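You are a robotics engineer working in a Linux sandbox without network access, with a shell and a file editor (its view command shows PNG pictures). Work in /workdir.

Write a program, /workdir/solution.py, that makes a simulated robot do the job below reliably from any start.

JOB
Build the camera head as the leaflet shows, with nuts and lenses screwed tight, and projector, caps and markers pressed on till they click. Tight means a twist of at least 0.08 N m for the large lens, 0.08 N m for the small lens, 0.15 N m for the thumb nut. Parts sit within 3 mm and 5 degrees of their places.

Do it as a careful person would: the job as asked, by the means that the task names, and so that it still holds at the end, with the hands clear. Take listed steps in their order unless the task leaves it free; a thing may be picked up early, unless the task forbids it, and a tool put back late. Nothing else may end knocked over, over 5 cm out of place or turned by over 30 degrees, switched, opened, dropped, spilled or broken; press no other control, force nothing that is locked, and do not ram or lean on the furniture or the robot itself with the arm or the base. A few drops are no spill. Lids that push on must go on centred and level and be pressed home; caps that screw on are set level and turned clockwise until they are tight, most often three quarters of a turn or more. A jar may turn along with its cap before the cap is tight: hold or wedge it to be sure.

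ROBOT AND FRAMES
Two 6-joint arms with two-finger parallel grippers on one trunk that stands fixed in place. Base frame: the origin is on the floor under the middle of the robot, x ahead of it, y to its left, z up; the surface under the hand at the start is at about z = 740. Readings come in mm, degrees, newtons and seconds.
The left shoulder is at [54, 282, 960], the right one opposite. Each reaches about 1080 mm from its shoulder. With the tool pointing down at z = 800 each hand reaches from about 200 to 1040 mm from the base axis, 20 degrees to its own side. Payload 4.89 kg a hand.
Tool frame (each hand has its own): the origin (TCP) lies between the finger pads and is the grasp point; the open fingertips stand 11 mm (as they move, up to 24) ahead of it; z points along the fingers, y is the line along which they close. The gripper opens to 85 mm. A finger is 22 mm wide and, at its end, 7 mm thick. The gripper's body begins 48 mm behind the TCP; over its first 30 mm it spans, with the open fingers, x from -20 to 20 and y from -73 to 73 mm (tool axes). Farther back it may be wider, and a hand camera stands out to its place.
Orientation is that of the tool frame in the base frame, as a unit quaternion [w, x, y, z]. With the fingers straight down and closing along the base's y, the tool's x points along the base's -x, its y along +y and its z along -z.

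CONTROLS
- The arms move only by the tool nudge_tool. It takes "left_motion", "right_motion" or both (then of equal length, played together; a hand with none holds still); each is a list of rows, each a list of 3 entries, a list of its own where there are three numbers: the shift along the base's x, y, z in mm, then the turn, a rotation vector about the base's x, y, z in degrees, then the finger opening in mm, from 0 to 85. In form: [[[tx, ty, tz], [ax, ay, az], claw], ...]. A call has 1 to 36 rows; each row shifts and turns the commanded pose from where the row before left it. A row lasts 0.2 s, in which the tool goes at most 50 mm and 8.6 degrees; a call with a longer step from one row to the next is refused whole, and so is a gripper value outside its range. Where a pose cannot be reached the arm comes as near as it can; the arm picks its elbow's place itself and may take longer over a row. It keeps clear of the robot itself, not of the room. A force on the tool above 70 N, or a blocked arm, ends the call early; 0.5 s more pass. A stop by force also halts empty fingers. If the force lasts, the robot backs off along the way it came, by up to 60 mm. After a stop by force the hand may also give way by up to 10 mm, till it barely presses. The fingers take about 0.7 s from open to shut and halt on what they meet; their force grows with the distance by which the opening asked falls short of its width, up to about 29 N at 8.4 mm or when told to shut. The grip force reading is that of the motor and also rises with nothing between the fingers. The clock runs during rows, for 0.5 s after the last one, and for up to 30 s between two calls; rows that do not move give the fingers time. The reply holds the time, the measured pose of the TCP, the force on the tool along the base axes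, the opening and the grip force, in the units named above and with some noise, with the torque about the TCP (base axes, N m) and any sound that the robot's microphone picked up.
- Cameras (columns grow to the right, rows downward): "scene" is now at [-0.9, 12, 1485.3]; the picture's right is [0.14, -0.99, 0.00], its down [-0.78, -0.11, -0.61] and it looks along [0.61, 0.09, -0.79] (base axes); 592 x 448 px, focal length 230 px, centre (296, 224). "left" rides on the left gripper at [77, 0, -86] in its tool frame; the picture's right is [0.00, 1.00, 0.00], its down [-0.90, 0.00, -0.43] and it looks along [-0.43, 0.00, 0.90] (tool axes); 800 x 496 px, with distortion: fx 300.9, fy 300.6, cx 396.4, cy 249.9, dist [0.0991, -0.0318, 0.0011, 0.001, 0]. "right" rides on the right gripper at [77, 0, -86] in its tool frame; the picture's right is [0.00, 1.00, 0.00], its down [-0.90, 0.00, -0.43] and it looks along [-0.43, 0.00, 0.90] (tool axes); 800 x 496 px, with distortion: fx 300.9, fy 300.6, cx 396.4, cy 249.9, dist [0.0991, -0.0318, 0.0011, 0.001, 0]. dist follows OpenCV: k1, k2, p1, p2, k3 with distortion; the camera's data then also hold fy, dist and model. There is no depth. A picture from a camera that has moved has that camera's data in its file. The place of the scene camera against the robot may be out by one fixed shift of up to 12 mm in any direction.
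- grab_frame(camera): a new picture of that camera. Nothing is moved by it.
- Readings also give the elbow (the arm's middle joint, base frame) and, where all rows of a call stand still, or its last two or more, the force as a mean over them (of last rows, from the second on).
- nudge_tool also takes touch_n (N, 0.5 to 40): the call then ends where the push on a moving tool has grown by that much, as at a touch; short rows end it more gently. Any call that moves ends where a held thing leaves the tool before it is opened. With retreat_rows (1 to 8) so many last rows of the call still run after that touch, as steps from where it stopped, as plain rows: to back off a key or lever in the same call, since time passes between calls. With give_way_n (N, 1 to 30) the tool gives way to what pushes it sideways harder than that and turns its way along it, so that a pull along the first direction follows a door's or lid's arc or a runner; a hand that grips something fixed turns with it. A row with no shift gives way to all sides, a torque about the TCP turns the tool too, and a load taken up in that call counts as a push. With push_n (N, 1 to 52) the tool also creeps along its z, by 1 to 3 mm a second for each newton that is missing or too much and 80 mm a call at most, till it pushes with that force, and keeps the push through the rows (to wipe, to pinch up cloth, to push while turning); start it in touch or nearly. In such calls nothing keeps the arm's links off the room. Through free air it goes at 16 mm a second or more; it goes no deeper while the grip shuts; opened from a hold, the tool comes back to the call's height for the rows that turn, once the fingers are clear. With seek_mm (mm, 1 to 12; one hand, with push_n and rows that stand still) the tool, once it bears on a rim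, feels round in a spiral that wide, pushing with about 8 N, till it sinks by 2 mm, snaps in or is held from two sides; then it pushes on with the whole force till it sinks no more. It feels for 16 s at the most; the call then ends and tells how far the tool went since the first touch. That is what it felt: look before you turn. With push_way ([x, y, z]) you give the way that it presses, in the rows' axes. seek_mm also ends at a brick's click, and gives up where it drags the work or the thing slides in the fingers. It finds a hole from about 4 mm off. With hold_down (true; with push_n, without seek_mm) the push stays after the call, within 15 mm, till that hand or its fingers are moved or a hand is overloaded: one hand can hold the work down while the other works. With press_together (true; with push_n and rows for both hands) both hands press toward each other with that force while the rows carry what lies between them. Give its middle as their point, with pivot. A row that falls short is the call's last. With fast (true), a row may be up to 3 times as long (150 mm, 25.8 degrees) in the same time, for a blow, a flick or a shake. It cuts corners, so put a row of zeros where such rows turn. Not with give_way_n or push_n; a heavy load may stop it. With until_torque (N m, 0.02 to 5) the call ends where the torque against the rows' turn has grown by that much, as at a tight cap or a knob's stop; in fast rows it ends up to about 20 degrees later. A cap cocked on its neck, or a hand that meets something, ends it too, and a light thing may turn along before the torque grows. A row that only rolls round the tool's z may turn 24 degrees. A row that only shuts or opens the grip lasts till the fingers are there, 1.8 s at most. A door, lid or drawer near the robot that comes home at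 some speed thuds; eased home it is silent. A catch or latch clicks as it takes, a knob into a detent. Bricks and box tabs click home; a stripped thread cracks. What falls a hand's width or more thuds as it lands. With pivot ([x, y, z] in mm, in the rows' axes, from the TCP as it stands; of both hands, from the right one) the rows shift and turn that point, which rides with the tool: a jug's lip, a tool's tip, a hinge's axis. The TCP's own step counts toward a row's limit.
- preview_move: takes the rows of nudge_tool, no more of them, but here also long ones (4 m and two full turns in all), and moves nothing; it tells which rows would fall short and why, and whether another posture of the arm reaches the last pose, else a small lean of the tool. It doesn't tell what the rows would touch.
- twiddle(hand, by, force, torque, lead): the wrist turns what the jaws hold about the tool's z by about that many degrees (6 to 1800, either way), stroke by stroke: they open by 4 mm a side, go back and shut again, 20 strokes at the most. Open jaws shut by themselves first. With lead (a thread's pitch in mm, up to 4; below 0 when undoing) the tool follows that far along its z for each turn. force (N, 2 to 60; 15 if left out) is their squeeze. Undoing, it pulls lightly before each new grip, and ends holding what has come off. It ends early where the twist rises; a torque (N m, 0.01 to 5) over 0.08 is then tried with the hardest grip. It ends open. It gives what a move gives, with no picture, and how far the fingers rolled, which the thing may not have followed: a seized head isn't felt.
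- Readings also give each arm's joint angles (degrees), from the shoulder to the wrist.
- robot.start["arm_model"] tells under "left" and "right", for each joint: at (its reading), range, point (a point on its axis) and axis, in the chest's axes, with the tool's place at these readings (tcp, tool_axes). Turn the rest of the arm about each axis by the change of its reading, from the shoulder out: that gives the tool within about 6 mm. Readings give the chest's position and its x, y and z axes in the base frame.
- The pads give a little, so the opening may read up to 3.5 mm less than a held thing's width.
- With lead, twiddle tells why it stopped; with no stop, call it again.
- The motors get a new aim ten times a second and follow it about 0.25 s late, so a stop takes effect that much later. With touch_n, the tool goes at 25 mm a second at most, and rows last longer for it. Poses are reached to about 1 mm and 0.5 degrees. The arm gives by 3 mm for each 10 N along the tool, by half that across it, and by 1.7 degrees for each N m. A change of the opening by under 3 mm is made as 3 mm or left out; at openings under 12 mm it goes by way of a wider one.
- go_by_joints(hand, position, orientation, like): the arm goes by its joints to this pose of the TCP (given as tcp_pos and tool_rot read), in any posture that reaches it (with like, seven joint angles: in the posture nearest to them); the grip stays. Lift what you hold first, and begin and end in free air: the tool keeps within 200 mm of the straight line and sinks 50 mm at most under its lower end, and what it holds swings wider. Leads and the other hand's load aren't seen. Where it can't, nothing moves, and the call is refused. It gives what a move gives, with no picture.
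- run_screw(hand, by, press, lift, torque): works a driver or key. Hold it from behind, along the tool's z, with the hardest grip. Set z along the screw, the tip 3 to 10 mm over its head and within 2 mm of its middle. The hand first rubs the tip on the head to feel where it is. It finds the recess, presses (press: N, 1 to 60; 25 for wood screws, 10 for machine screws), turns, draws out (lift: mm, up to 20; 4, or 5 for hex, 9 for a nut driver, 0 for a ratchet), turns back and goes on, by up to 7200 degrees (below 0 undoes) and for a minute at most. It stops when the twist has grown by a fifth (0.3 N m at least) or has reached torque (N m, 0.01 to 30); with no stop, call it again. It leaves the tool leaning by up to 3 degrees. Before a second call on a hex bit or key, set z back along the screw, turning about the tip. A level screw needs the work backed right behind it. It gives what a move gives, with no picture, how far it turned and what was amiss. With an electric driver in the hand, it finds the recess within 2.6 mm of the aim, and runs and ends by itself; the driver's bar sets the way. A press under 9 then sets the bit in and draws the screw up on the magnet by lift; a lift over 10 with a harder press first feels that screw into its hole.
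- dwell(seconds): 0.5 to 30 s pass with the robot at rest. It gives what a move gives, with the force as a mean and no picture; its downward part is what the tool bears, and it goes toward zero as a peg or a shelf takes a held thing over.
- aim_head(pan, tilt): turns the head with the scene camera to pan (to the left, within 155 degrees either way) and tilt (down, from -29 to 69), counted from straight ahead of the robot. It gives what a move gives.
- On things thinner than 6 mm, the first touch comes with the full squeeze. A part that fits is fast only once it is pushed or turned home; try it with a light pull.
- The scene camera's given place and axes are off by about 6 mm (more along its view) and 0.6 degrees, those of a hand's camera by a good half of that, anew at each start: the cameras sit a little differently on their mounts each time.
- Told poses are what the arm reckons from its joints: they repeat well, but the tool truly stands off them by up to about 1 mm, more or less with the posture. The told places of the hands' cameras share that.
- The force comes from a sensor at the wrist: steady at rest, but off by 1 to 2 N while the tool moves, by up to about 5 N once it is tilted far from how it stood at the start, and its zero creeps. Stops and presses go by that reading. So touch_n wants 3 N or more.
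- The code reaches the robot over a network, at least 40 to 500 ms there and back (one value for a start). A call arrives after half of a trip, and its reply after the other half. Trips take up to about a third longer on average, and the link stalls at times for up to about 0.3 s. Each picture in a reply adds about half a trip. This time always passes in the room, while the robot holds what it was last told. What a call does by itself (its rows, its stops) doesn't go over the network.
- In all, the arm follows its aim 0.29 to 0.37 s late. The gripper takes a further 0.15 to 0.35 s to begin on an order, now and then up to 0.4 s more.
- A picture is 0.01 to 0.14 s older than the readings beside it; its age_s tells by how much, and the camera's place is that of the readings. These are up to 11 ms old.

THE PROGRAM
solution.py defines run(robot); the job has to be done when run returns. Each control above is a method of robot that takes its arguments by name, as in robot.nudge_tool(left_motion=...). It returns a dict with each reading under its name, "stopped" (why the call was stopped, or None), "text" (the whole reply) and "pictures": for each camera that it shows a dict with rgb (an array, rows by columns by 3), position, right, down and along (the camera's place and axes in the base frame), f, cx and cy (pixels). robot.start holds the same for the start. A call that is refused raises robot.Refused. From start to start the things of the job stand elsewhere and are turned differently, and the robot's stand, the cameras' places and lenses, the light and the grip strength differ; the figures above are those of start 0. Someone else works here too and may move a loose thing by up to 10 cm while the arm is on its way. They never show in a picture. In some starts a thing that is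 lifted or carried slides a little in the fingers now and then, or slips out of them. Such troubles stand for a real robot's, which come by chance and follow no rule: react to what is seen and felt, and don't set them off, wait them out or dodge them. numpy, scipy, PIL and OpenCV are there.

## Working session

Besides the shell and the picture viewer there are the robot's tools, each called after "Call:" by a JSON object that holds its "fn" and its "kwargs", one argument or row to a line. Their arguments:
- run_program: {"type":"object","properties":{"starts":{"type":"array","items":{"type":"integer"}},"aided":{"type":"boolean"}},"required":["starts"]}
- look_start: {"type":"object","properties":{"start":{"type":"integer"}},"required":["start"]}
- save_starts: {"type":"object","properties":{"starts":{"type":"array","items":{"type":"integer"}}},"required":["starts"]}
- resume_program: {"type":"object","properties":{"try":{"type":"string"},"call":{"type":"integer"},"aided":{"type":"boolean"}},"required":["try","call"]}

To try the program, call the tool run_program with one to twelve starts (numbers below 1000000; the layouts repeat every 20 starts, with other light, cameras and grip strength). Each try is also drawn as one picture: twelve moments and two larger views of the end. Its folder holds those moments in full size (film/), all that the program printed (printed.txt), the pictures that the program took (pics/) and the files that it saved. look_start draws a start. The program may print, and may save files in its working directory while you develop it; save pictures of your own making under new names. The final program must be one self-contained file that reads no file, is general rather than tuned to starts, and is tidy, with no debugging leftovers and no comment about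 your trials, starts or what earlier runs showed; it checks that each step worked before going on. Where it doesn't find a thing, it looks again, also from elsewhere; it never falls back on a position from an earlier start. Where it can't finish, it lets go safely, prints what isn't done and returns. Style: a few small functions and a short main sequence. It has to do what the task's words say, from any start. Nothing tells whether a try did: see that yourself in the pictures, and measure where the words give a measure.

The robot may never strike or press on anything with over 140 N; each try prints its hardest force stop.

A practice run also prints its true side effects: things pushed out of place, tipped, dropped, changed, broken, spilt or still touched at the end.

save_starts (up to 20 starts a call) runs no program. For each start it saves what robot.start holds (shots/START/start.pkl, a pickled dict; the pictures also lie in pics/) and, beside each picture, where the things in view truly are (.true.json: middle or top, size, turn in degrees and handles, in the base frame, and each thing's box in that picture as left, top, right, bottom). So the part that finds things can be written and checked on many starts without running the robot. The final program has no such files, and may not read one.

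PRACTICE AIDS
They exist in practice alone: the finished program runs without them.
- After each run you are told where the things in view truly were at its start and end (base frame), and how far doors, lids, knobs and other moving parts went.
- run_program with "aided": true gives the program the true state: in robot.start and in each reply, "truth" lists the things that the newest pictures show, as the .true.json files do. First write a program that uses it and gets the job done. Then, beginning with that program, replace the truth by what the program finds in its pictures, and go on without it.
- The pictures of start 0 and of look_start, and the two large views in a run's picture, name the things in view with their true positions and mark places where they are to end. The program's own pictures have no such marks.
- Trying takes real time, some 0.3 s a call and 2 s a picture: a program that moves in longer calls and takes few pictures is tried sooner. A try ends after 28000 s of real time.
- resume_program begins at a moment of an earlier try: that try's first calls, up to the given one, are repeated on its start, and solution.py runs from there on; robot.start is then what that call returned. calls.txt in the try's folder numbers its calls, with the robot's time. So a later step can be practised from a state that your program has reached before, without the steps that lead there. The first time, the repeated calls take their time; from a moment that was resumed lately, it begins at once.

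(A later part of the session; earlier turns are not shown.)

View /workdir/view/a.png

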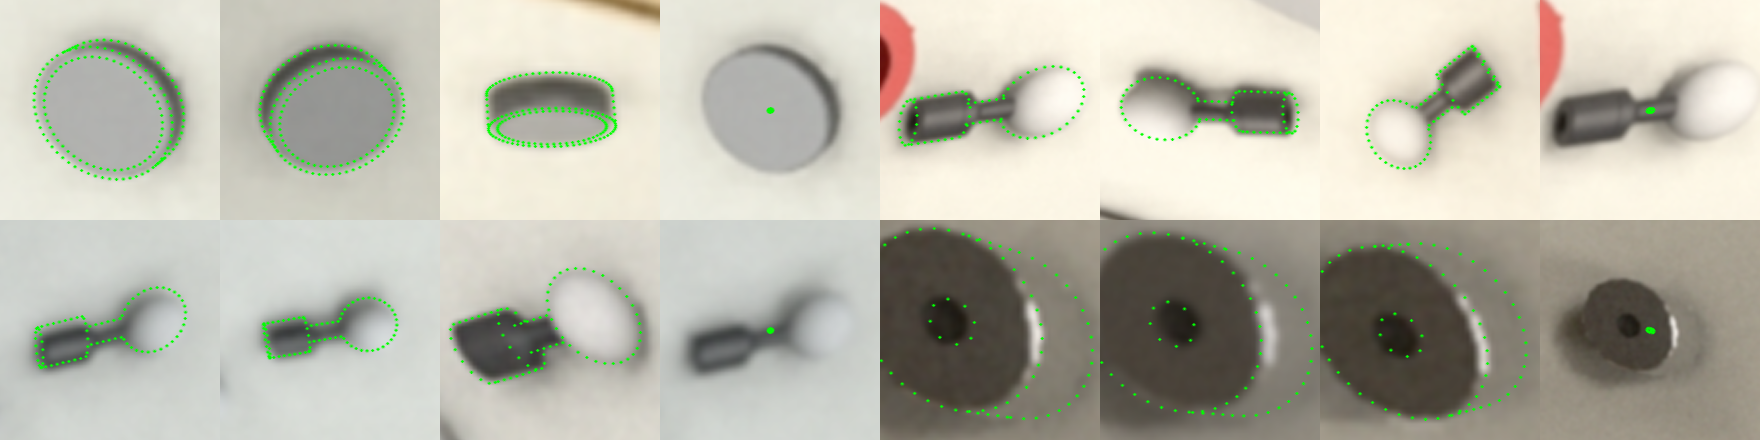

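```bash
cd /workdir && ls -la . src dev runs && wc -l src/*.py
```

```text
.:
total 100
drwxr-xr-x  9 agent agent  4096 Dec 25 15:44 .
drwxr-xr-x 22 root  root   4096 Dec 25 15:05 ..
drwxr-xr-x  2 agent agent  4096 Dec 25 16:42 dev
-rw-r--r--  1 agent agent 30220 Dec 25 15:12 layouts.txt
drwxr-xr-x  2 agent agent  4096 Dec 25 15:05 pics
drwxr-xr-x 26 agent agent  4096 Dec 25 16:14 runs
drwxr-xr-x 22 agent agent  4096 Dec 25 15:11 shots
-rw-r--r--  1 agent agent 23539 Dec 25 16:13 solution.py
drwxr-xr-x  2 agent agent  4096 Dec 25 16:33 src
drwxr-xr-x  3 agent agent  4096 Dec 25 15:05 start0
drwxr-xr-x  2 agent agent  4096 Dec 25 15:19 view

dev:
total 148
drwxr-xr-x 2 agent agent  4096 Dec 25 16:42 .
drwxr-xr-x 9 agent agent  4096 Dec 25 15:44 ..
-rw-r--r-- 1 agent agent  1753 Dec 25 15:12 base.py
-rw-r--r-- 1 agent agent   516 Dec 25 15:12 e1.py
-rw-r--r-- 1 agent agent  2050 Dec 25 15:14 e2.py
-rw-r--r-- 1 agent agent  1980 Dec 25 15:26 e3.py
-rw-r--r-- 1 agent agent  1820 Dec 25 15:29 e4.py
-rw-r--r-- 1 agent agent   678 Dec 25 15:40 e5.py
-rw-r--r-- 1 agent agent  3951 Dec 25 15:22 fit0.py
-rw-r--r-- 1 agent agent 13580 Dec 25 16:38 fix.pkl
-rw-r--r-- 1 agent agent   928 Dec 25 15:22 g1.py
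-rw-r--r-- 1 agent agent   476 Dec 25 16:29 g10.py
-rw-r--r-- 1 agent agent   566 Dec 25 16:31 g11.py
-rw-r--r-- 1 agent agent  1367 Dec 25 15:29 g2.py
-rw-r--r-- 1 agent agent   997 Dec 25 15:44 g3.py
-rw-r--r-- 1 agent agent  1248 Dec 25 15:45 g4.py
-rw-r--r-- 1 agent agent  2448 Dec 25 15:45 g5.py
-rw-r--r-- 1 agent agent  1846 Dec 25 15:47 g6.py
-rw-r--r-- 1 agent agent   961 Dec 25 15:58 g7.py
-rw-r--r-- 1 agent agent   966 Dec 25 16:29 g8.py
-rw-r--r-- 1 agent agent  1322 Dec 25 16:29 g9.py
-rw-r--r-- 1 agent agent  4042 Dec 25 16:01 lib.py
-rw-r--r-- 1 agent agent   450 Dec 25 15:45 m0.pkl
-rw-r--r-- 1 agent agent   698 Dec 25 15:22 p0.pkl
-rw-r--r-- 1 agent agent  1289 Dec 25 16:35 p1.py
-rw-r--r-- 1 agent agent  1665 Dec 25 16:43 p2.py
-rw-r--r-- 1 agent agent  1409 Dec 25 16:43 p3.py
-rw-r--r-- 1 agent agent  2192 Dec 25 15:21 vw.py
-rw-r--r-- 1 agent agent  2193 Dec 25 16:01 x0.py
-rw-r--r-- 1 agent agent  1342 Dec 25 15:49 x1.py
-rw-r--r-- 1 agent agent  3051 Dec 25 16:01 x2.py
-rw-r--r-- 1 agent agent   670 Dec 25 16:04 x3.py
-rw-r--r-- 1 agent agent  2509 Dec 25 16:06 x4.py
-rw-r--r-- 1 agent agent  2993 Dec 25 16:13 x5.py

runs:
total 104
drwxr-xr-x 26 agent agent 4096 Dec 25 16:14 .
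drwxr-xr-x  9 agent agent 4096 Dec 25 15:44 ..
drwxr-xr-x  3 agent agent 4096 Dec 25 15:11 002_start1
drwxr-xr-x  4 agent agent 4096 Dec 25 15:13 003_start0
drwxr-xr-x  4 agent agent 4096 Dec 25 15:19 004_start0
drwxr-xr-x  4 agent agent 4096 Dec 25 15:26 005_start0
drwxr-xr-x  4 agent agent 4096 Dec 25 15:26 005_start6
drwxr-xr-x  4 agent agent 4096 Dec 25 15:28 006_start0
drwxr-xr-x  4 agent agent 4096 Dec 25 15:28 006_start6
drwxr-xr-x  4 agent agent 4096 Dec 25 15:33 007_start0
drwxr-xr-x  4 agent agent 4096 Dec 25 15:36 008_start1
drwxr-xr-x  4 agent agent 4096 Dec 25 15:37 008_start12
drwxr-xr-x  4 agent agent 4096 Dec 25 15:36 008_start14
drwxr-xr-x  4 agent agent 4096 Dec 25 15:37 008_start15
drwxr-xr-x  4 agent agent 4096 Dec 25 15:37 008_start16
drwxr-xr-x  4 agent agent 4096 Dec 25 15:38 008_start18
drwxr-xr-x  4 agent agent 4096 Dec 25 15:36 008_start3
drwxr-xr-x  4 agent agent 4096 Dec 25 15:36 008_start8
drwxr-xr-x  4 agent agent 4096 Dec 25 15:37 008_start9
drwxr-xr-x  4 agent agent 4096 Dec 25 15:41 009_start0
drwxr-xr-x  4 agent agent 4096 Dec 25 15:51 010_start0
drwxr-xr-x  4 agent agent 4096 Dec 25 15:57 011_start0
drwxr-xr-x  4 agent agent 4096 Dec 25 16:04 012_start0
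drwxr-xr-x  4 agent agent 4096 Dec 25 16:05 013_start0
drwxr-xr-x  4 agent agent 4096 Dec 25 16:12 014_start0
drwxr-xr-x  4 agent agent 4096 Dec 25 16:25 015_start0

src:
total 48
drwxr-xr-x 2 agent agent 4096 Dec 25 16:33 .
drwxr-xr-x 9 agent agent 4096 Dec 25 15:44 ..
-rw-r--r-- 1 agent agent 6835 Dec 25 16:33 a_geometry.py
-rw-r--r-- 1 agent agent 4046 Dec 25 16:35 b_things.py
-rw-r--r-- 1 agent agent 7191 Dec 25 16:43 c_view.py
-rw-r--r-- 1 agent agent 4482 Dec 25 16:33 d_hand.py
-rw-r--r-- 1 agent agent 9647 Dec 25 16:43 e_search.py
  185 src/a_geometry.py
   64 src/b_things.py
  131 src/c_view.py
   95 src/d_hand.py
  194 src/e_search.py
  669 total
```

```bash
cd /workdir && cat src/a_geometry.py src/b_things.py
```

```text
"""Builds the camera head: cameras, projector, clamp plate, thumb nuts, lenses, caps, markers.

Things are found by fitting the edges of their known shapes to the hand cameras' pictures.
Lengths are in mm and angles in degrees, in the base frame unless said otherwise.
"""
from collections import namedtuple

import cv2
import numpy as np
from scipy import ndimage
from scipy.spatial.transform import Rotation

TABLE, BOARD_TOP, FRAME_TOP = 740.0, 748.0, 762.0
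X, Y, Z = np.eye(3)


class Trouble(Exception):
    """A step did not work out."""


# ---------------------------------------------------------------- poses and shapes

def turn(rotvec):
    return Rotation.from_rotvec(rotvec, degrees=True).as_matrix()


def rotvec_of(rot):
    return Rotation.from_matrix(rot).as_rotvec(degrees=True)


def unit(v):
    return v / (np.linalg.norm(v, axis=-1, keepdims=True) + 1e-12)


def heading(v):
    return np.degrees(np.arctan2(v[1], v[0]))


def angle_between(a, b):
    return np.degrees(np.arccos(np.clip(unit(a) @ unit(b), -1, 1)))


def wrap(angle, period=360):
    return (angle + period / 2) % period - period / 2


def toward(angle):
    return np.array([np.cos(np.radians(angle)), np.sin(np.radians(angle)), 0])


def aligning(a, b):
    """The smallest turn that takes direction a to direction b."""
    return turn(unit(np.cross(a, b)) * angle_between(a, b))


def grid_of(*values):
    return np.stack(np.meshgrid(*values), -1).reshape(-1, len(values))


class Pose:
    """A rigid placement; `a * b` chains two, and calling one maps points."""

    def __init__(self, pos=(0, 0, 0), rot=np.eye(3)):
        self.pos, self.rot = np.array(pos, float), np.array(rot, float)

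    def __call__(self, points):
        return np.asarray(points, float) @ self.rot.T + self.pos

    def __mul__(self, other):
        return Pose(self(other.pos), self.rot @ other.rot)

    def inverse(self):
        return Pose(-self.pos @ self.rot, self.rot.T)

    def shifted(self, by):
        return Pose(self.pos + by, self.rot)

    def turned(self, rot, about):
        return Pose(about + rot @ (self.pos - about), rot @ self.rot)

    @property
    def axis(self):
        return self.rot[:, 2]


def drum(diameter, z0, z1, x=0, y=0):
    return 'drum', np.array([x, y, (z0 + z1) / 2]), np.array([diameter, diameter, z1 - z0]) / 2


def block(length, width, z0, z1, x=0, y=0):
    return 'block', np.array([x, y, (z0 + z1) / 2]), np.array([length, width, z1 - z0]) / 2


def ball(diameter, z):
    return 'ball', np.array([0, 0, z]), np.full(3, diameter / 2)


def line(a, b, spacing):
    """Rows of point and tangent along a straight edge."""
    count = max(2, round(np.linalg.norm(b - a) / spacing))
    points = a + (b - a) * (np.arange(count)[:, None] + 0.75) / (count + 0.5)
    return np.hstack([points, np.tile(unit(b - a), (count, 1))])


def circle(centre, radius, spacing, u=X, v=Y):
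    """Rows of point and tangent round a circular edge."""
    a = np.linspace(0, 2 * np.pi, 4 * max(2, round(1.6 * radius / spacing)), endpoint=False)[:, None]
    return np.hstack([centre + radius * (np.cos(a) * u + np.sin(a) * v), np.cos(a) * v - np.sin(a) * u])


class Shape:
    """A union of drums, blocks and balls. Those of no height are lines on the surface."""

    def __init__(self, *pieces, spacing=2.5):
        self.pieces, self.spacing = pieces, spacing
        self.solids = [piece for piece in pieces if piece[2][2] > 0]
        self.creases = np.vstack([edge for piece in pieces for edge in self.creases_of(*piece)])
        self.height = max(mid[2] + half[2] for _, mid, half in pieces)
        self.radius = max(half[0] for _, _, half in pieces)
        self.middle = self.height / 2 * Z
        self.skin = np.vstack([self.creases[:, :3]] + [
            mid + half * unit(grid_of(*[np.linspace(-1, 1, 4)] * 3)) for kind, mid, half in pieces if kind == 'ball'])

    def creases_of(self, kind, mid, half):
        spacing = min(self.spacing, 2.5) if half[0] < 20 else self.spacing
        corners = half * [[1, 1, 0], [-1, 1, 0], [-1, -1, 0], [1, -1, 0]]
        for level in {-half[2], half[2]}:
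            if kind == 'drum':
                yield circle(mid + level * Z, half[0], spacing)
            elif kind == 'block':
                yield from (line(*(mid + level * Z + corners[[i - 1, i]]), spacing) for i in range(4))
        if kind == 'block' and half[2] > 0:
            yield from (line(mid + c - half * Z, mid + c + half * Z, spacing) for c in corners)

    def outlines_of(self, kind, mid, half, eye):
        ray = (eye - mid) * ([1, 1, 0] if kind == 'drum' else 1)
        sine = half[0] / max(np.linalg.norm(ray), 1e-6)
        if kind == 'block' or sine >= 1 or half[2] < 1.5:
            return
        side = unit(np.cross(ray, Z + 1e-6 * X))
        mid, reach = mid + half[0] * sine * unit(ray), half[0] * np.sqrt(1 - sine ** 2)
        if kind == 'ball':
            yield circle(mid, reach, 2, side, np.cross(unit(ray), side))
        else:
            for foot in (mid + reach * side, mid - reach * side):
                yield line(foot - half * Z, foot + half * Z, 2)

    def edges(self, eye):
        """Points and tangents of the edges that show from `eye`, in the shape's own frame."""
        rows = np.vstack([self.creases] + [e for solid in self.solids for e in self.outlines_of(*solid, eye)])
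        steps = np.array([0.6, 1.5, 3, 5, 8, 12, 17, 23, 30, 38, 47])[:, None, None]
        shown = self.distance(rows[:, :3] + steps * unit(eye - rows[:, :3])).min(axis=0) > -0.05
        return rows[shown, :3], rows[shown, 3:]

    def distance(self, points):
        """Signed distance of points from the surface."""
        nearest = np.inf
        for kind, mid, half in self.solids:
            x, y, z = np.moveaxis(np.abs(points - mid), -1, 0)
            if kind == 'ball':
                over = [np.sqrt(x * x + y * y + z * z) - half[0]]
            elif kind == 'drum':
                over = [np.hypot(x, y) - half[0], z - half[2]]
            else:
                over = [x - half[0], y - half[1], z - half[2]]
            deepest = np.max(over, axis=0)
            outside = np.sqrt(sum(np.maximum(o, 0) ** 2 for o in over))
            nearest = np.minimum(nearest, np.where(deepest > 0, outside, deepest))
        return nearest

    def resting(self, rot, spot):
        """The pose with this orientation in which the shape rests with its middle over the spot."""
        return Pose(spot - (rot @ self.middle) * [1, 1, 0] - (self.skin @ rot[2]).min() * Z, rot)


class Thing:
    def __init__(self, shape, pose, kind=None):
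        self.shape, self.pose, self.kind = shape, pose, kind

    @property
    def middle(self):
        return self.pose(self.shape.middle)

    def distance(self, points):
        return self.shape.distance(self.pose.inverse()(points))


# ---------------------------------------------------------------- the things of the job

PINS = [(-80, 35), (26, 35), (80, -35)]
FRAME = Shape(block(240, 87.6, -22, 0), drum(21, 0, 0), *[drum(4.8, 0, 9.4, x, y) for x, y in PINS], *[
    piece for s in (-1, 1) for piece in (block(30.2, 30.2, 0, 0, 53.9 * s), block(31.9, 13.9, 0, 0, 50 * s, -34),
                                         drum(13.9, 0, 18, 104 * s), drum(4.9, 18, 32, 104 * s))], spacing=6)
BOARDS = [Shape(block(240, 200, -8, 0), block(8, 44, 0, 9, -76, 62), block(8, 44, 0, 9, 76, 62), spacing=8),
          Shape(block(200, 200, -8, 0), block(190, 6, 0, 4, 0, 96), spacing=8)]
LEAFLET, LEAFLET_LEAN = Shape(block(424, 310, -160, 0, 0, 153), spacing=50), turn(60 * X)
LEAFLET_LINES = np.vstack([line(LEAFLET_LEAN @ [a, up, 0], LEAFLET_LEAN @ [b, up, 0], 6) for a, b, up in (
    (-210, 210, 0), (9, 195, 13), (20, 185, 31), (20, 185, 68), (9, 195, 80), (-201, 201, 97))])


def camera_shape(bore):
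    return Shape(block(29, 29, 0, 29.3), drum(28.3, 29.3, 41), drum(bore, 41, 41))


def lens_shape(thread, barrel, height, glass):
    return Shape(drum(thread, 0, 5), drum(barrel, 5, height - 10), drum(barrel, height - 15.7, height - 15.7),
                 drum(barrel - 2.2, height - 11, height - 0.6), drum(glass, height, height))


def cap_shape(diameter):
    return Shape(drum(diameter, 0, 10.4), drum(diameter - 5.5, 0, 0), spacing=2)


class Kind:
    """One kind of part. Its shape stands on its foot; heights are counted from there.

    width: between the fingers; waist: where it is held from the side; tips: where the fingertips end from above;
    seats: places of its foot on the frame; rim: how far over its seat it sits if it misses;
    colour: bounds of log(red / green), log(blue / green) and brightness, against the table;
    period: the turn after which it fits again, 0 if round; lying: its tilt when it has fallen over;
    clicks: it is pressed home; torque: it is screwed home.
    """

    def __init__(self, name, shape, width, waist, tips, seats, rim, colour, period=0, lying=90, clicks=False, torque=0):
        self.name, self.shape, self.width, self.waist, self.tips = name, shape, width, waist, tips
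        self.seats, self.rim, self.colour = np.array(seats, float), rim, colour
        self.period, self.lying, self.clicks, self.torque = period, lying, clicks, torque


BLUE, RED, BRASS = (-2, -0.03, 0.15, 2, 0.1, 2), (0.3, 3, -0.4, 0.4, 0.1, 2), (-0.1, 0.5, -2, -0.35, 0.15, 1.6)
WOOD, BLACK, GREY = (0.05, 0.35, -0.6, -0.1, 0.4, 1.3), (-0.9, 0.7, -0.5, 1, 0, 0.6), (-0.3, 0.25, -0.3, 0.35)
PLATE = Kind('clamp plate', Shape(block(227.7, 45.8, 0, 8), drum(21.5, 8, 8), *[
    drum(d, 8, 8, x * s) for s in (-1, 1) for d, x in ((30.1, 54), (5.8, 104))], spacing=5),
    46, 4, -1, [(0, 0, 18)], 15, GREY + (0, 0.55), period=180)
PROJECTOR = Kind('dot projector', Shape(drum(20.1, 1, 39), drum(18.2, 0, 40)),
                 20, 26, 21, [(0, 0, -12)], 12, BRASS, clicks=True)
KINDS = [
    Kind('blue camera', camera_shape(25.7), 29, 20, 17, [(-54, 0, -12)], 12, BLUE, period=90),
    Kind('red camera', camera_shape(17.2), 29, 20, 17, [(54, 0, -12)], 12, RED, period=90),
    PROJECTOR,
    PLATE,
    Kind('thumb nut', Shape(drum(14, 0, 3.5), drum(21.4, 3.5, 14), drum(5.3, 14, 14), drum(5.3, 0, 0), spacing=1.8),
         21.4, 8.7, 3, [(-104, 0, 26), (104, 0, 26)], 7, GREY + (0.1, 3), torque=0.15),
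    Kind('large lens', lens_shape(25.4, 34.4, 40, 25.3), 34, 21, 17, [(-54, 0, 25)], 4, BLACK, torque=0.08),
    Kind('small lens', lens_shape(16.4, 28.3, 32, 19), 28, 15, 13, [(54, 0, 25)], 4, BLACK, torque=0.08),
    Kind('large lens cap', cap_shape(38.3), 38, 5.5, 2, [(-54, 0, 58)], 7, GREY + (0.25, 1.3), clicks=True),
    Kind('small lens cap', cap_shape(32.3), 32, 5.5, 2, [(54, 0, 50)], 7, GREY + (0.25, 1.3), clicks=True),
    Kind('tracking marker', Shape(drum(12.8, 0, 14), drum(5.7, 13, 27), ball(19.1, 35.4)),
         19, 35.4, 24, [(x, y, 0) for x, y in PINS], 10, (-0.4, 0.4, -0.5, 0.4, 0, 2), lying=85, clicks=True)]
```

```bash
cd /workdir && cat src/c_view.py src/d_hand.py
```

```text
# ---------------------------------------------------------------- pictures and edge fitting

def fingertip(opening):
    """How far the fingertips stand ahead of the TCP."""
    return np.interp(opening, [0, 22, 40, 60, 75, 85], [23.9, 23.8, 22.6, 19.0, 14.7, 10.8])


def told_place(picture):
    axes = np.array([picture['right'], picture['down'], picture['along']], float).T
    return Pose(picture['position'], Rotation.from_matrix(axes).as_matrix())


class View:
    """A hand camera's picture. The hand's `mount` corrects the camera's told place."""

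    def __init__(self, picture, hand):
        self.hand, self.told, self.opening = hand, told_place(picture), hand.opening
        self.tool, self.leaflet = self.told * hand.bracket.inverse(), None
        self.focal = np.array([picture['f'], picture['fy']])
        self.centre = np.array([picture['cx'], picture['cy']])
        self.dist = picture['dist']
        self.image = cv2.GaussianBlur(picture['rgb'].astype(np.float32), (0, 0), 0.7)
        self.energy, self.size = edge_energy(self.image, 0.8), np.array(self.image.shape[1::-1])

    @property
    def camera(self):
        return self.told * self.hand.mount

    def project(self, points):
        x, y, z = np.moveaxis(self.camera.inverse()(points), -1, 0)
        x, y = (np.clip(v / np.maximum(z, 1), -1.6, 1.6) for v in (x, y))
        k1, k2, p1, p2, k3 = self.dist
        rr = x * x + y * y
        gain = 1 + rr * (k1 + rr * (k2 + rr * k3)) + 2 * (p1 * y + p2 * x)
        return np.stack([x * gain + p2 * rr, y * gain + p1 * rr], -1) * self.focal + self.centre

    def shows(self, points):
        """Which points lie in the picture and are not behind the gripper or the leaflet."""
        to_tool = self.tool.inverse()
        eye = to_tool(self.camera.pos)
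        ray = to_tool(points) - eye
        share = np.minimum(1, (fingertip(self.opening) + 2 - eye[2]) / np.maximum(ray[..., 2], 1e-3))
        x, y = eye[0] + share * ray[..., 0], eye[1] + share * ray[..., 1]
        clear = (x > 15) | (np.abs(y) < self.opening / 2 - 1.5) & (ray[..., 0] > -1.45 * ray[..., 2])
        if self.leaflet:
            eye, end = (self.leaflet.pose.inverse()(p) for p in (self.camera.pos, points))
            crossing = eye + (end - eye) * eye[2] / np.maximum(eye[2] - end[..., 2:], 1e-3)
            clear &= (end[..., 2] > 0) | (LEAFLET.distance(crossing) > 5)
        pixels = self.project(points)
        return clear & np.all((pixels > 4) & (pixels < self.size - 5), axis=-1) & (ray[..., 2] > 0)

    def read(self, pixels, image=None):
        pixels = pixels.astype(np.float32)
        return cv2.remap(self.image if image is None else image, pixels[..., 0], pixels[..., 1],
                         cv2.INTER_LINEAR, borderMode=cv2.BORDER_REPLICATE)

    def edges(self, shape, pose, others=()):
        """The visible edge points of a placed shape, their pixels and their normals in the picture."""
        eye = self.camera.pos
        points, tangents = shape.edges(pose.inverse()(eye))
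        points, tangents = pose(points), tangents @ pose.rot.T
        shown = self.shows(points)
        for other in others:
            path = points + np.arange(2, 140, 5)[:, None, None] * unit(eye - points)
            shown &= other.distance(path).min(axis=0) > 1
        points, tangents = points[shown], tangents[shown]
        pixels = self.project(points)
        along = unit(self.project(points + 0.2 * tangents) - pixels)
        return points, pixels, along[:, ::-1] * [-1, 1]

    def nearest_edge(self, pixels, normals, reach):
        """How far along each normal the likeliest edge in the picture lies, and how clear it is (0 to 1)."""
        offsets = np.arange(-reach - 1.5, reach + 1.6, 0.5)
        grid = pixels[:, None] + offsets[:, None] * normals[:, None]
        along = (normals[:, ::-1] * [1, -1])[:, None]
        before, middle, after = (self.read(grid + k * along) for k in (-1, 0, 1))
        profile = (before + middle + after) / 3
        slope = np.linalg.norm(profile[:, 2:] - profile[:, :-2], axis=2)
        crosswise = np.linalg.norm(after - before, axis=2)[:, 2:-2] / 2
        low, top, high, offsets = slope[:, :-2], slope[:, 1:-1], slope[:, 2:], offsets[2:-2]
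        clarity = top ** 2 / (top ** 2 + 4 * crosswise ** 2 + 30) * ((top >= low) & (top > high))
        best = (clarity * top ** 0.3 * np.exp(-0.5 * (offsets / reach) ** 2)).argmax(axis=1)
        low, top, high, clarity = (a[np.arange(len(best)), best] for a in (low, top, high, clarity))
        return offsets[best] + np.clip(0.25 * (low - high) / np.minimum(low - 2 * top + high, -1e-6), -0.3, 0.3), clarity


Match = namedtuple('Match', 'pose quality evidence')


def edge_terms(view, shape, pose, others, reach):
    """For each visible edge point: itself, its pull per mm of shift, its miss in pixels and its clarity."""
    points, pixels, normals = view.edges(shape, pose, others)
    if len(points) == 0:
        return points, points, np.zeros(0), np.zeros(0)
    pull = np.stack([((view.project(points + 0.1 * e) - pixels) * normals).sum(1) / 0.1 for e in np.eye(3)], 1)
    return (points, pull) + view.nearest_edge(pixels, normals, reach)


def fit(shape, pose, views, spread, reaches=(6, 4, 3, 2, 1.5), others=(), axes=np.eye(3), calibrate=()):
    """Moves a shape onto the edges in the views; tells its pose, and what share and how many of its edges match.

    `spread` is the doubt about the given pose: three shifts and three turns, along `axes`.
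    The camera mounts of the hands in `calibrate` are corrected as well.
    """
    doubt = np.array(list(spread) + [3, 3, 6, 0.4, 0.4, 0.4] * len(calibrate), float)
    moved = np.zeros(len(doubt))
    for reach in reaches:
        middle = pose(shape.middle)
        rows, misses, weights = [], [], []
        for view in views:
            points, pull, miss, clarity = edge_terms(view, shape, pose, others, reach)
            camera = view.camera
            by_mount = -np.hstack([pull @ camera.rot, np.radians(np.cross(points - camera.pos, pull)) @ camera.rot])
            rows.append(np.hstack([pull @ axes, np.radians(np.cross(points - middle, pull)) @ axes]
                                  + [by_mount * (hand is view.hand) for hand in calibrate]))
            misses.append(miss)
            weights.append(clarity)
        rows, misses, weights = np.vstack(rows), np.concatenate(misses), np.concatenate(weights)
        step = np.zeros(len(doubt))
        for scale in (reach, reach / 2, reach / 3, reach / 3):
            weight = 0.5 * weights / (1 + ((misses - rows @ step) / scale) ** 2) ** 2
            step = np.linalg.solve(rows.T * weight @ rows + np.diag(doubt ** -2),
                                   rows.T @ (weight * misses) - moved / doubt ** 2)
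        moved += step
        pose = pose.turned(turn(axes @ step[3:6]), middle).shifted(axes @ step[:3])
        for hand, change in zip(calibrate, step[6:].reshape(-1, 6)):
            hand.mount = hand.mount * Pose(change[:3], turn(change[3:]))
    matched = weights * np.exp(-((misses - rows @ step) / 1.2) ** 2)
    return Match(pose, matched.sum() / (len(matched) + 10), (matched - 0.3).sum() / len(views))


# ---------------------------------------------------------------- the hands

EYE = np.array([77.0, 0, -86])


def pointing(axis, camera_side):
    """The tool's orientation with its fingers along `axis` and its camera toward `camera_side`."""
    y = unit(np.cross(axis, camera_side))
    return np.array([np.cross(y, unit(axis)), y, unit(axis)]).T


def gripper_balls(opening):
    """Rows of middle and radius that outline the gripper and its camera, in the tool's frame."""
    tip, face, across = fingertip(opening), opening / 2, np.linspace(-11, 11, 5)
    half = np.vstack([grid_of(across, face + np.array([0, 4, 8]), [tip], [0]),
                      grid_of(across, face + np.array([0, 6.5, 13]), tip - np.array([7, 15, 24]), [0]),
                      grid_of([-8, 8], face + np.array([8, 17, 26]), tip - np.array([41, 54]), [8]),
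                      grid_of([0], [10, 32, 54], [-68], [21]), grid_of([0, 45], [0], [-115], [36]),
                      grid_of([72, 90], [8], [-92], [13])])
    return np.vstack([half, half * [1, -1, 1, 1]])


class Hand:
    def __init__(self, robot, side):
        self.robot, self.side, self.sign = robot, side, 1 if side == 'left' else -1
        self.shoulder = np.array([60, 420 * self.sign, 960])
        self.mount, self.asked = Pose(), 85.0
        self.note(robot.start)
        self.bracket = self.pose.inverse() * told_place(robot.start['pictures'][side])

    def note(self, reply):
        w, x, y, z = reply[self.side + '_tool_rot']
        self.pose = Pose(reply[self.side + '_tcp_pos'], Rotation.from_quat([x, y, z, w]).as_matrix())
        self.opening = reply[self.side + '_width']
        self.force = np.array(reply[self.side + '_ft_force'])
        self.stopped, self.text = reply['stopped'], reply['text']

    def wrist(self, pos, axis):
        """The middles of the three wrist joints, and the tool's orientation at no wrist roll."""
        last = pos - 242 * axis
        out = last - self.shoulder
        swing = np.arctan2(out[1], out[0]) + self.sign * np.arcsin(134 / max(np.hypot(*out[:2]), 135))
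        across = np.array([-np.sin(swing), np.cos(swing), 0])
        ahead = unit(np.cross(axis, across))
        return last - [0 * Z, 100 * ahead, 100 * ahead - 127 * self.sign * across], pointing(axis, -ahead)

    def roll(self, tool):
        return heading(tool.rot[:, 0] @ self.wrist(tool.pos, tool.axis)[1])

    def stretch(self, tool):
        return np.linalg.norm(self.wrist(tool.pos, tool.axis)[0][2] - self.shoulder)

    def reaches(self, tool):
        return 230 < self.stretch(tool) < 808 and abs(self.roll(tool)) < 168

    def way(self, start, goal, stride=45):
        """Poses from start to goal that keep the wrist roll inside its range."""
        rolls = self.roll(start), self.roll(goal)
        count = int(max(np.linalg.norm(goal.pos - start.pos) / stride, abs(rolls[1] - rolls[0]) / 8)) + 1
        while True:
            poses = [start]
            for t in np.arange(1, count + 1) / count:
                pos, axis = (1 - t) * start.pos + t * goal.pos, unit((1 - t) * start.axis + t * goal.axis)
                poses.append(Pose(pos, self.wrist(pos, axis)[1] @ turn(np.interp(t, [0, 1], rolls) * Z)))
            most = max(np.linalg.norm(rotvec_of(b.rot @ a.rot.T)) for a, b in zip(poses, poses[1:]))
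            if most < 8.3:
                return poses[1:]
            count = int(count * most / 8) + 1

    def play(self, steps, **options):
        """Runs rows of shift and turn at the opening asked, until they end or are stopped."""
        rows = [[list(map(float, shift)), list(map(float, spin)), float(self.asked)] for shift, spin in steps]
        for first in range(0, len(rows), 36):
            self.note(self.robot.nudge_tool(**{self.side + '_motion': rows[first:first + 36]}, **options))
            if self.stopped:
                return

    def move(self, *goals, stride=45, **options):
        poses = [self.pose]
        for goal in goals:
            poses += self.way(poses[-1], goal, stride)
        poses.append(poses[-1])
        self.play([(b.pos - a.pos, rotvec_of(b.rot @ a.rot.T)) for a, b in zip(poses, poses[1:])], **options)

    def rest(self, rows=2, **options):
        self.play([(0 * Z, 0 * Z)] * rows, **options)

    def set_opening(self, opening):
        self.asked = np.clip(opening, 0, 85)
        self.rest(1)

    def look(self):
        return View(self.robot.grab_frame(camera=self.side)['pictures'][self.side], self)
```

```bash
cd /workdir && cat src/e_search.py
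```

```text
# ---------------------------------------------------------------- searching the pictures

CORNER, CELL, CELLS = np.array([280.0, -620]), 2, (464, 672)
LEVEL = (3, 3, 0.3, 0.05, 0.05, 3)


def top_view(view, height):
    """The picture laid onto a level plane, as cells over the table, and which cells it shows."""
    x, y = (CORNER[i] + CELL * (8 * np.arange(CELLS[i] // 8) + 3.5) for i in (0, 1))
    points = np.stack(np.broadcast_arrays(x[:, None], y, height), -1)
    pixels, shown = (cv2.resize(a.astype(np.float32), CELLS[::-1]) for a in (view.project(points), view.shows(points)))
    return view.read(pixels), shown > 0.99


def edge_energy(image, blur):
    """The squared slopes of a picture: along its columns, crossed, along its rows."""
    u, v = (cv2.Sobel(image, cv2.CV_32F, dx, 1 - dx, scale=1 / 8) for dx in (1, 0))
    return cv2.GaussianBlur(np.dstack([(u * u).sum(2), (u * v).sum(2), (v * v).sum(2)]), (0, 0), blur)


def hues(rgb):
    """log(red / green), log(blue / green) and brightness of colours given against the table's."""
    red, green, blue = np.moveaxis(rgb + 0.01, -1, 0)
    return np.stack([np.log(red / green), np.log(blue / green), (red + green + blue) / 3], -1)


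def within(colour, bounds):
    return np.all((colour > bounds[::2]) & (colour < bounds[1::2]), axis=-1)


def fused(views, height, measure):
    """The mean over the views of a measure of their top views."""
    total, count = 0, 0.5
    for view in views:
        image, shown = top_view(view, height)
        total += np.atleast_3d(measure(image, view.hand.white)) * shown[..., None]
        count += shown[..., None]
    return (total / count).astype(np.float32)


def edge_directions(image, white):
    """Edges as vectors at twice their angle, so that the two ways along an edge count alike."""
    uu, uv, vv = np.moveaxis(edge_energy(image, 1.2), -1, 0)
    return np.dstack([uu - vv, -2 * uv]) / (uu + vv + 12)[..., None]


def find_outline(lines, patches, height, views, yaws, avoid=()):
    """The pose at this height that best matches level edges `lines`, and `patches` of points and their colour."""
    def coarse(z, measure):
        return cv2.resize(fused(views, height + z, measure), None, fx=0.5, fy=0.5, interpolation=cv2.INTER_AREA)

    def gathered(image, points, weights):
        kernel = np.zeros((2 * half + 1,) * 2, np.float32)
        np.add.at(kernel, tuple(np.round(points[:, :2] / (2 * CELL)).astype(int).T + half), weights)
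        return cv2.filter2D(image, -1, kernel, borderType=cv2.BORDER_CONSTANT)

    half = int(np.hypot(lines[:, 0], lines[:, 1]).max() / (2 * CELL)) + 2
    edges = [(coarse(z, edge_directions), lines[lines[:, 2].round() == z]) for z in np.unique(lines[:, 2].round())]
    colours = [(coarse(0, lambda image, white: within(hues(image / white), bounds)), at) for at, bounds in patches]
    cells = np.insert(CORNER + CELL * (2 * np.indices(np.array(CELLS) // 2).transpose(1, 2, 0) + 0.5), 2, height, -1)
    free = np.all([cells[..., 2] > 0] + [thing.distance(cells) > 30 for thing in avoid], axis=0)
    best = -np.inf, None
    for yaw in yaws:
        spin = turn(yaw * Z).T
        score = sum(gathered(image, points @ spin, 0.25 / len(points)) for image, points in colours)
        for image, rows in edges:
            doubled = 2 * np.radians(yaw + heading(rows[:, 3:].T))
            for channel, weights in enumerate((np.cos(doubled), np.sin(doubled))):
                score += gathered(image[..., channel], rows[:, :3] @ spin, weights / len(lines))
        top = np.unravel_index(np.argmax(score * free), score.shape)
        if score[top] > best[0]:
            best = score[top], Pose(cells[top], turn(yaw * Z))
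    return best[1]


def top_lines(shape, z=0):
    return shape.creases[np.abs(shape.creases[:, 2] - z) < 0.1] - [0, 0, z, 0, 0, 0]


def find_frame(views):
    labels = [(grid_of(x + np.arange(-12, 13, 4), [-38, -30], [0]), colour) for x, colour in ((-50, BLUE), (50, RED))]
    return find_outline(top_lines(FRAME), labels, FRAME_TOP, views, range(0, 360, 3))


def find_board(shape, views, avoid):
    wood = grid_of(*[np.arange(-90, 91, 15)] * 2, [0]), WOOD
    pose = find_outline(top_lines(shape), [wood], BOARD_TOP, views, range(-132, -47, 3), avoid)
    return fit(shape, pose, nearest_views(views, pose.pos, 4), LEVEL).pose


def find_leaflet(views, avoid):
    return find_outline(LEAFLET_LINES, [], TABLE, views, range(-126, -53, 2), avoid) * Pose(rot=LEAFLET_LEAN)


def find_plate(views):
    dark = grid_of(np.arange(-108, 109, 8), [-19, 19], [0]), PLATE.colour
    poses = [find_outline(top_lines(PLATE.shape, 8), [dark], top, views, range(0, 180, 3)) for top in (765, 752)]
    return max((fit(PLATE.shape, pose.shifted(-8 * Z), nearest_views(views, pose.pos, 4) or views, (3, 3, 4, 2, 2, 3))
                for pose in poses), key=lambda match: match.quality)


def calibrate(hand, frame, views):
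    """Corrects the place of a hand's camera from its views of the frame; returns the frame's match."""
    tries = []
    for shift in (0 * X, 4 * X, -4 * X, 4 * Y, -4 * Y):
        hand.mount = Pose()
        tries.append((fit(FRAME, frame.shifted(shift), views, (10, 10, 0.3, 0.05, 0.05, 3),
                          (12, 10, 8, 6, 5, 4, 3, 2, 1.5, 1.5), calibrate=[hand]), hand.mount))
    match, hand.mount = max(tries, key=lambda one: one[0].quality)
    return match


def nearest_views(views, point, count):
    """The nearest of the views that show the surroundings of the point."""
    around = point + grid_of([-18, 18], [-18, 18], [0])
    return sorted((v for v in views if v.shows(around).all()), key=lambda v: np.linalg.norm(v.camera.pos - point))[:count]


def colour_at(views, points):
    return hues(np.median([view.read(view.project(points)[None])[0] / view.hand.white for view in views], (0, 1)))


def stands_out(image, white):
    ground = cv2.medianBlur(image.astype(np.uint8), 35).astype(np.float32)
    differs = np.linalg.norm(image - ground, axis=2) / (np.linalg.norm(ground, axis=2) + 1)
    return np.clip(differs * 4 - 0.2, 0, 1) * (ground.mean(axis=2) > 0.35 * white.mean())


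def find_blobs(views, height):
    """Places where something small stands out from its surroundings, the plainest first."""
    marks = fused(views, height, stands_out)[..., 0]
    uu, uv, vv = (ndimage.gaussian_filter(marks, 5, order) * 25 for order in ((2, 0), (1, 1), (0, 2)))
    plain = -(uu + vv) / 2 - np.hypot((uu - vv) / 2, uv)
    peaks = np.argwhere((plain == ndimage.maximum_filter(plain, 11)) & (plain > 0.04))
    return [np.append(CORNER + CELL * peak, height) for peak in sorted(peaks, key=lambda peak: -plain[tuple(peak)])]


def rests_of(kind):
    """The orientations in which a part can rest."""
    flat = [turn(yaw * Z) @ flip for yaw in range(0, kind.period or 1, 15) for flip in (np.eye(3), turn(180 * X))]
    return flat + [turn(yaw * Z) @ turn(kind.lying * Y) for yaw in range(0, 360, 15)]


def slide_onto_edges(shape, pose, views):
    """Shifts a placed shape over the table to where its edges match best; returns the evidence and the pose."""
    shifts = grid_of(np.arange(-16, 17, 2), np.arange(-16, 17, 2), [0])
    middle, evidence = pose(shape.middle), np.zeros(len(shifts))
    for view in views:
        _, pixels, normals = view.edges(shape, pose)
        if len(pixels):
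            moved = pixels + (view.project(middle + shifts) - view.project(middle))[:, None]
            uu, uv, vv = np.moveaxis(view.read(moved, view.energy), -1, 0)
            across = uu * normals[:, 0] ** 2 + 2 * uv * normals[:, 0] * normals[:, 1] + vv * normals[:, 1] ** 2
            evidence += ((across / (across + 3 * (uu + vv - across) + 25)) - 0.3).sum(axis=1)
    return evidence.max(), pose.shifted(shifts[evidence.argmax()])


def match_part(kind, spot, views):
    """The best match of a part of this kind that rests near the spot."""
    guesses = [slide_onto_edges(kind.shape, kind.shape.resting(rot, spot), views) for rot in rests_of(kind)]
    matches = [fit(kind.shape, pose, views, (3, 3, 0.5, 0.3, 0.3, 8), (3, 2, 1.5, 1.5))
               for _, pose in sorted(guesses, key=lambda guess: -guess[0])[:3]]
    return max(matches, key=lambda match: match.evidence)


def has_colour(kind, middle, views):
    return within(colour_at(views, middle + grid_of([-5, 0, 5], [-5, 0, 5], [0])), kind.colour)


def level_under(point, supports):
    """The height of the table, or of the highest of the supports, under a point."""
    heights = np.arange(TABLE, TABLE + 50)
    column = point * [1, 1, 0] + (heights[:, None] - 0.4) * Z
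    return heights[np.any([heights == TABLE] + [thing.distance(column) < 0 for thing in supports], axis=0)].max()


def find_parts(wanted, spots, views, supports, known):
    """Tells which of the wanted kinds lie at the spots, besides the known things."""
    matches, wanted, found = [], list(wanted), []
    for spot in spots:
        close = nearest_views(views, spot, 3)
        for kind in set(wanted):
            if close and has_colour(kind, spot, close):
                match = match_part(kind, spot * [1, 1, 0] + level_under(spot, supports) * Z, close)
                if match.quality > 0.3 and has_colour(kind, match.pose(kind.shape.middle), close):
                    matches.append((match.evidence, Thing(kind.shape, match.pose, kind)))
    for _, part in sorted(matches, key=lambda one: -one[0]):
        skin = part.pose(part.shape.skin)
        if part.kind in wanted and all(thing.distance(skin).min() > -4 < thing.distance(part.middle) for thing in known + found):
            wanted.remove(part.kind)
            found.append(part)
    return found
```

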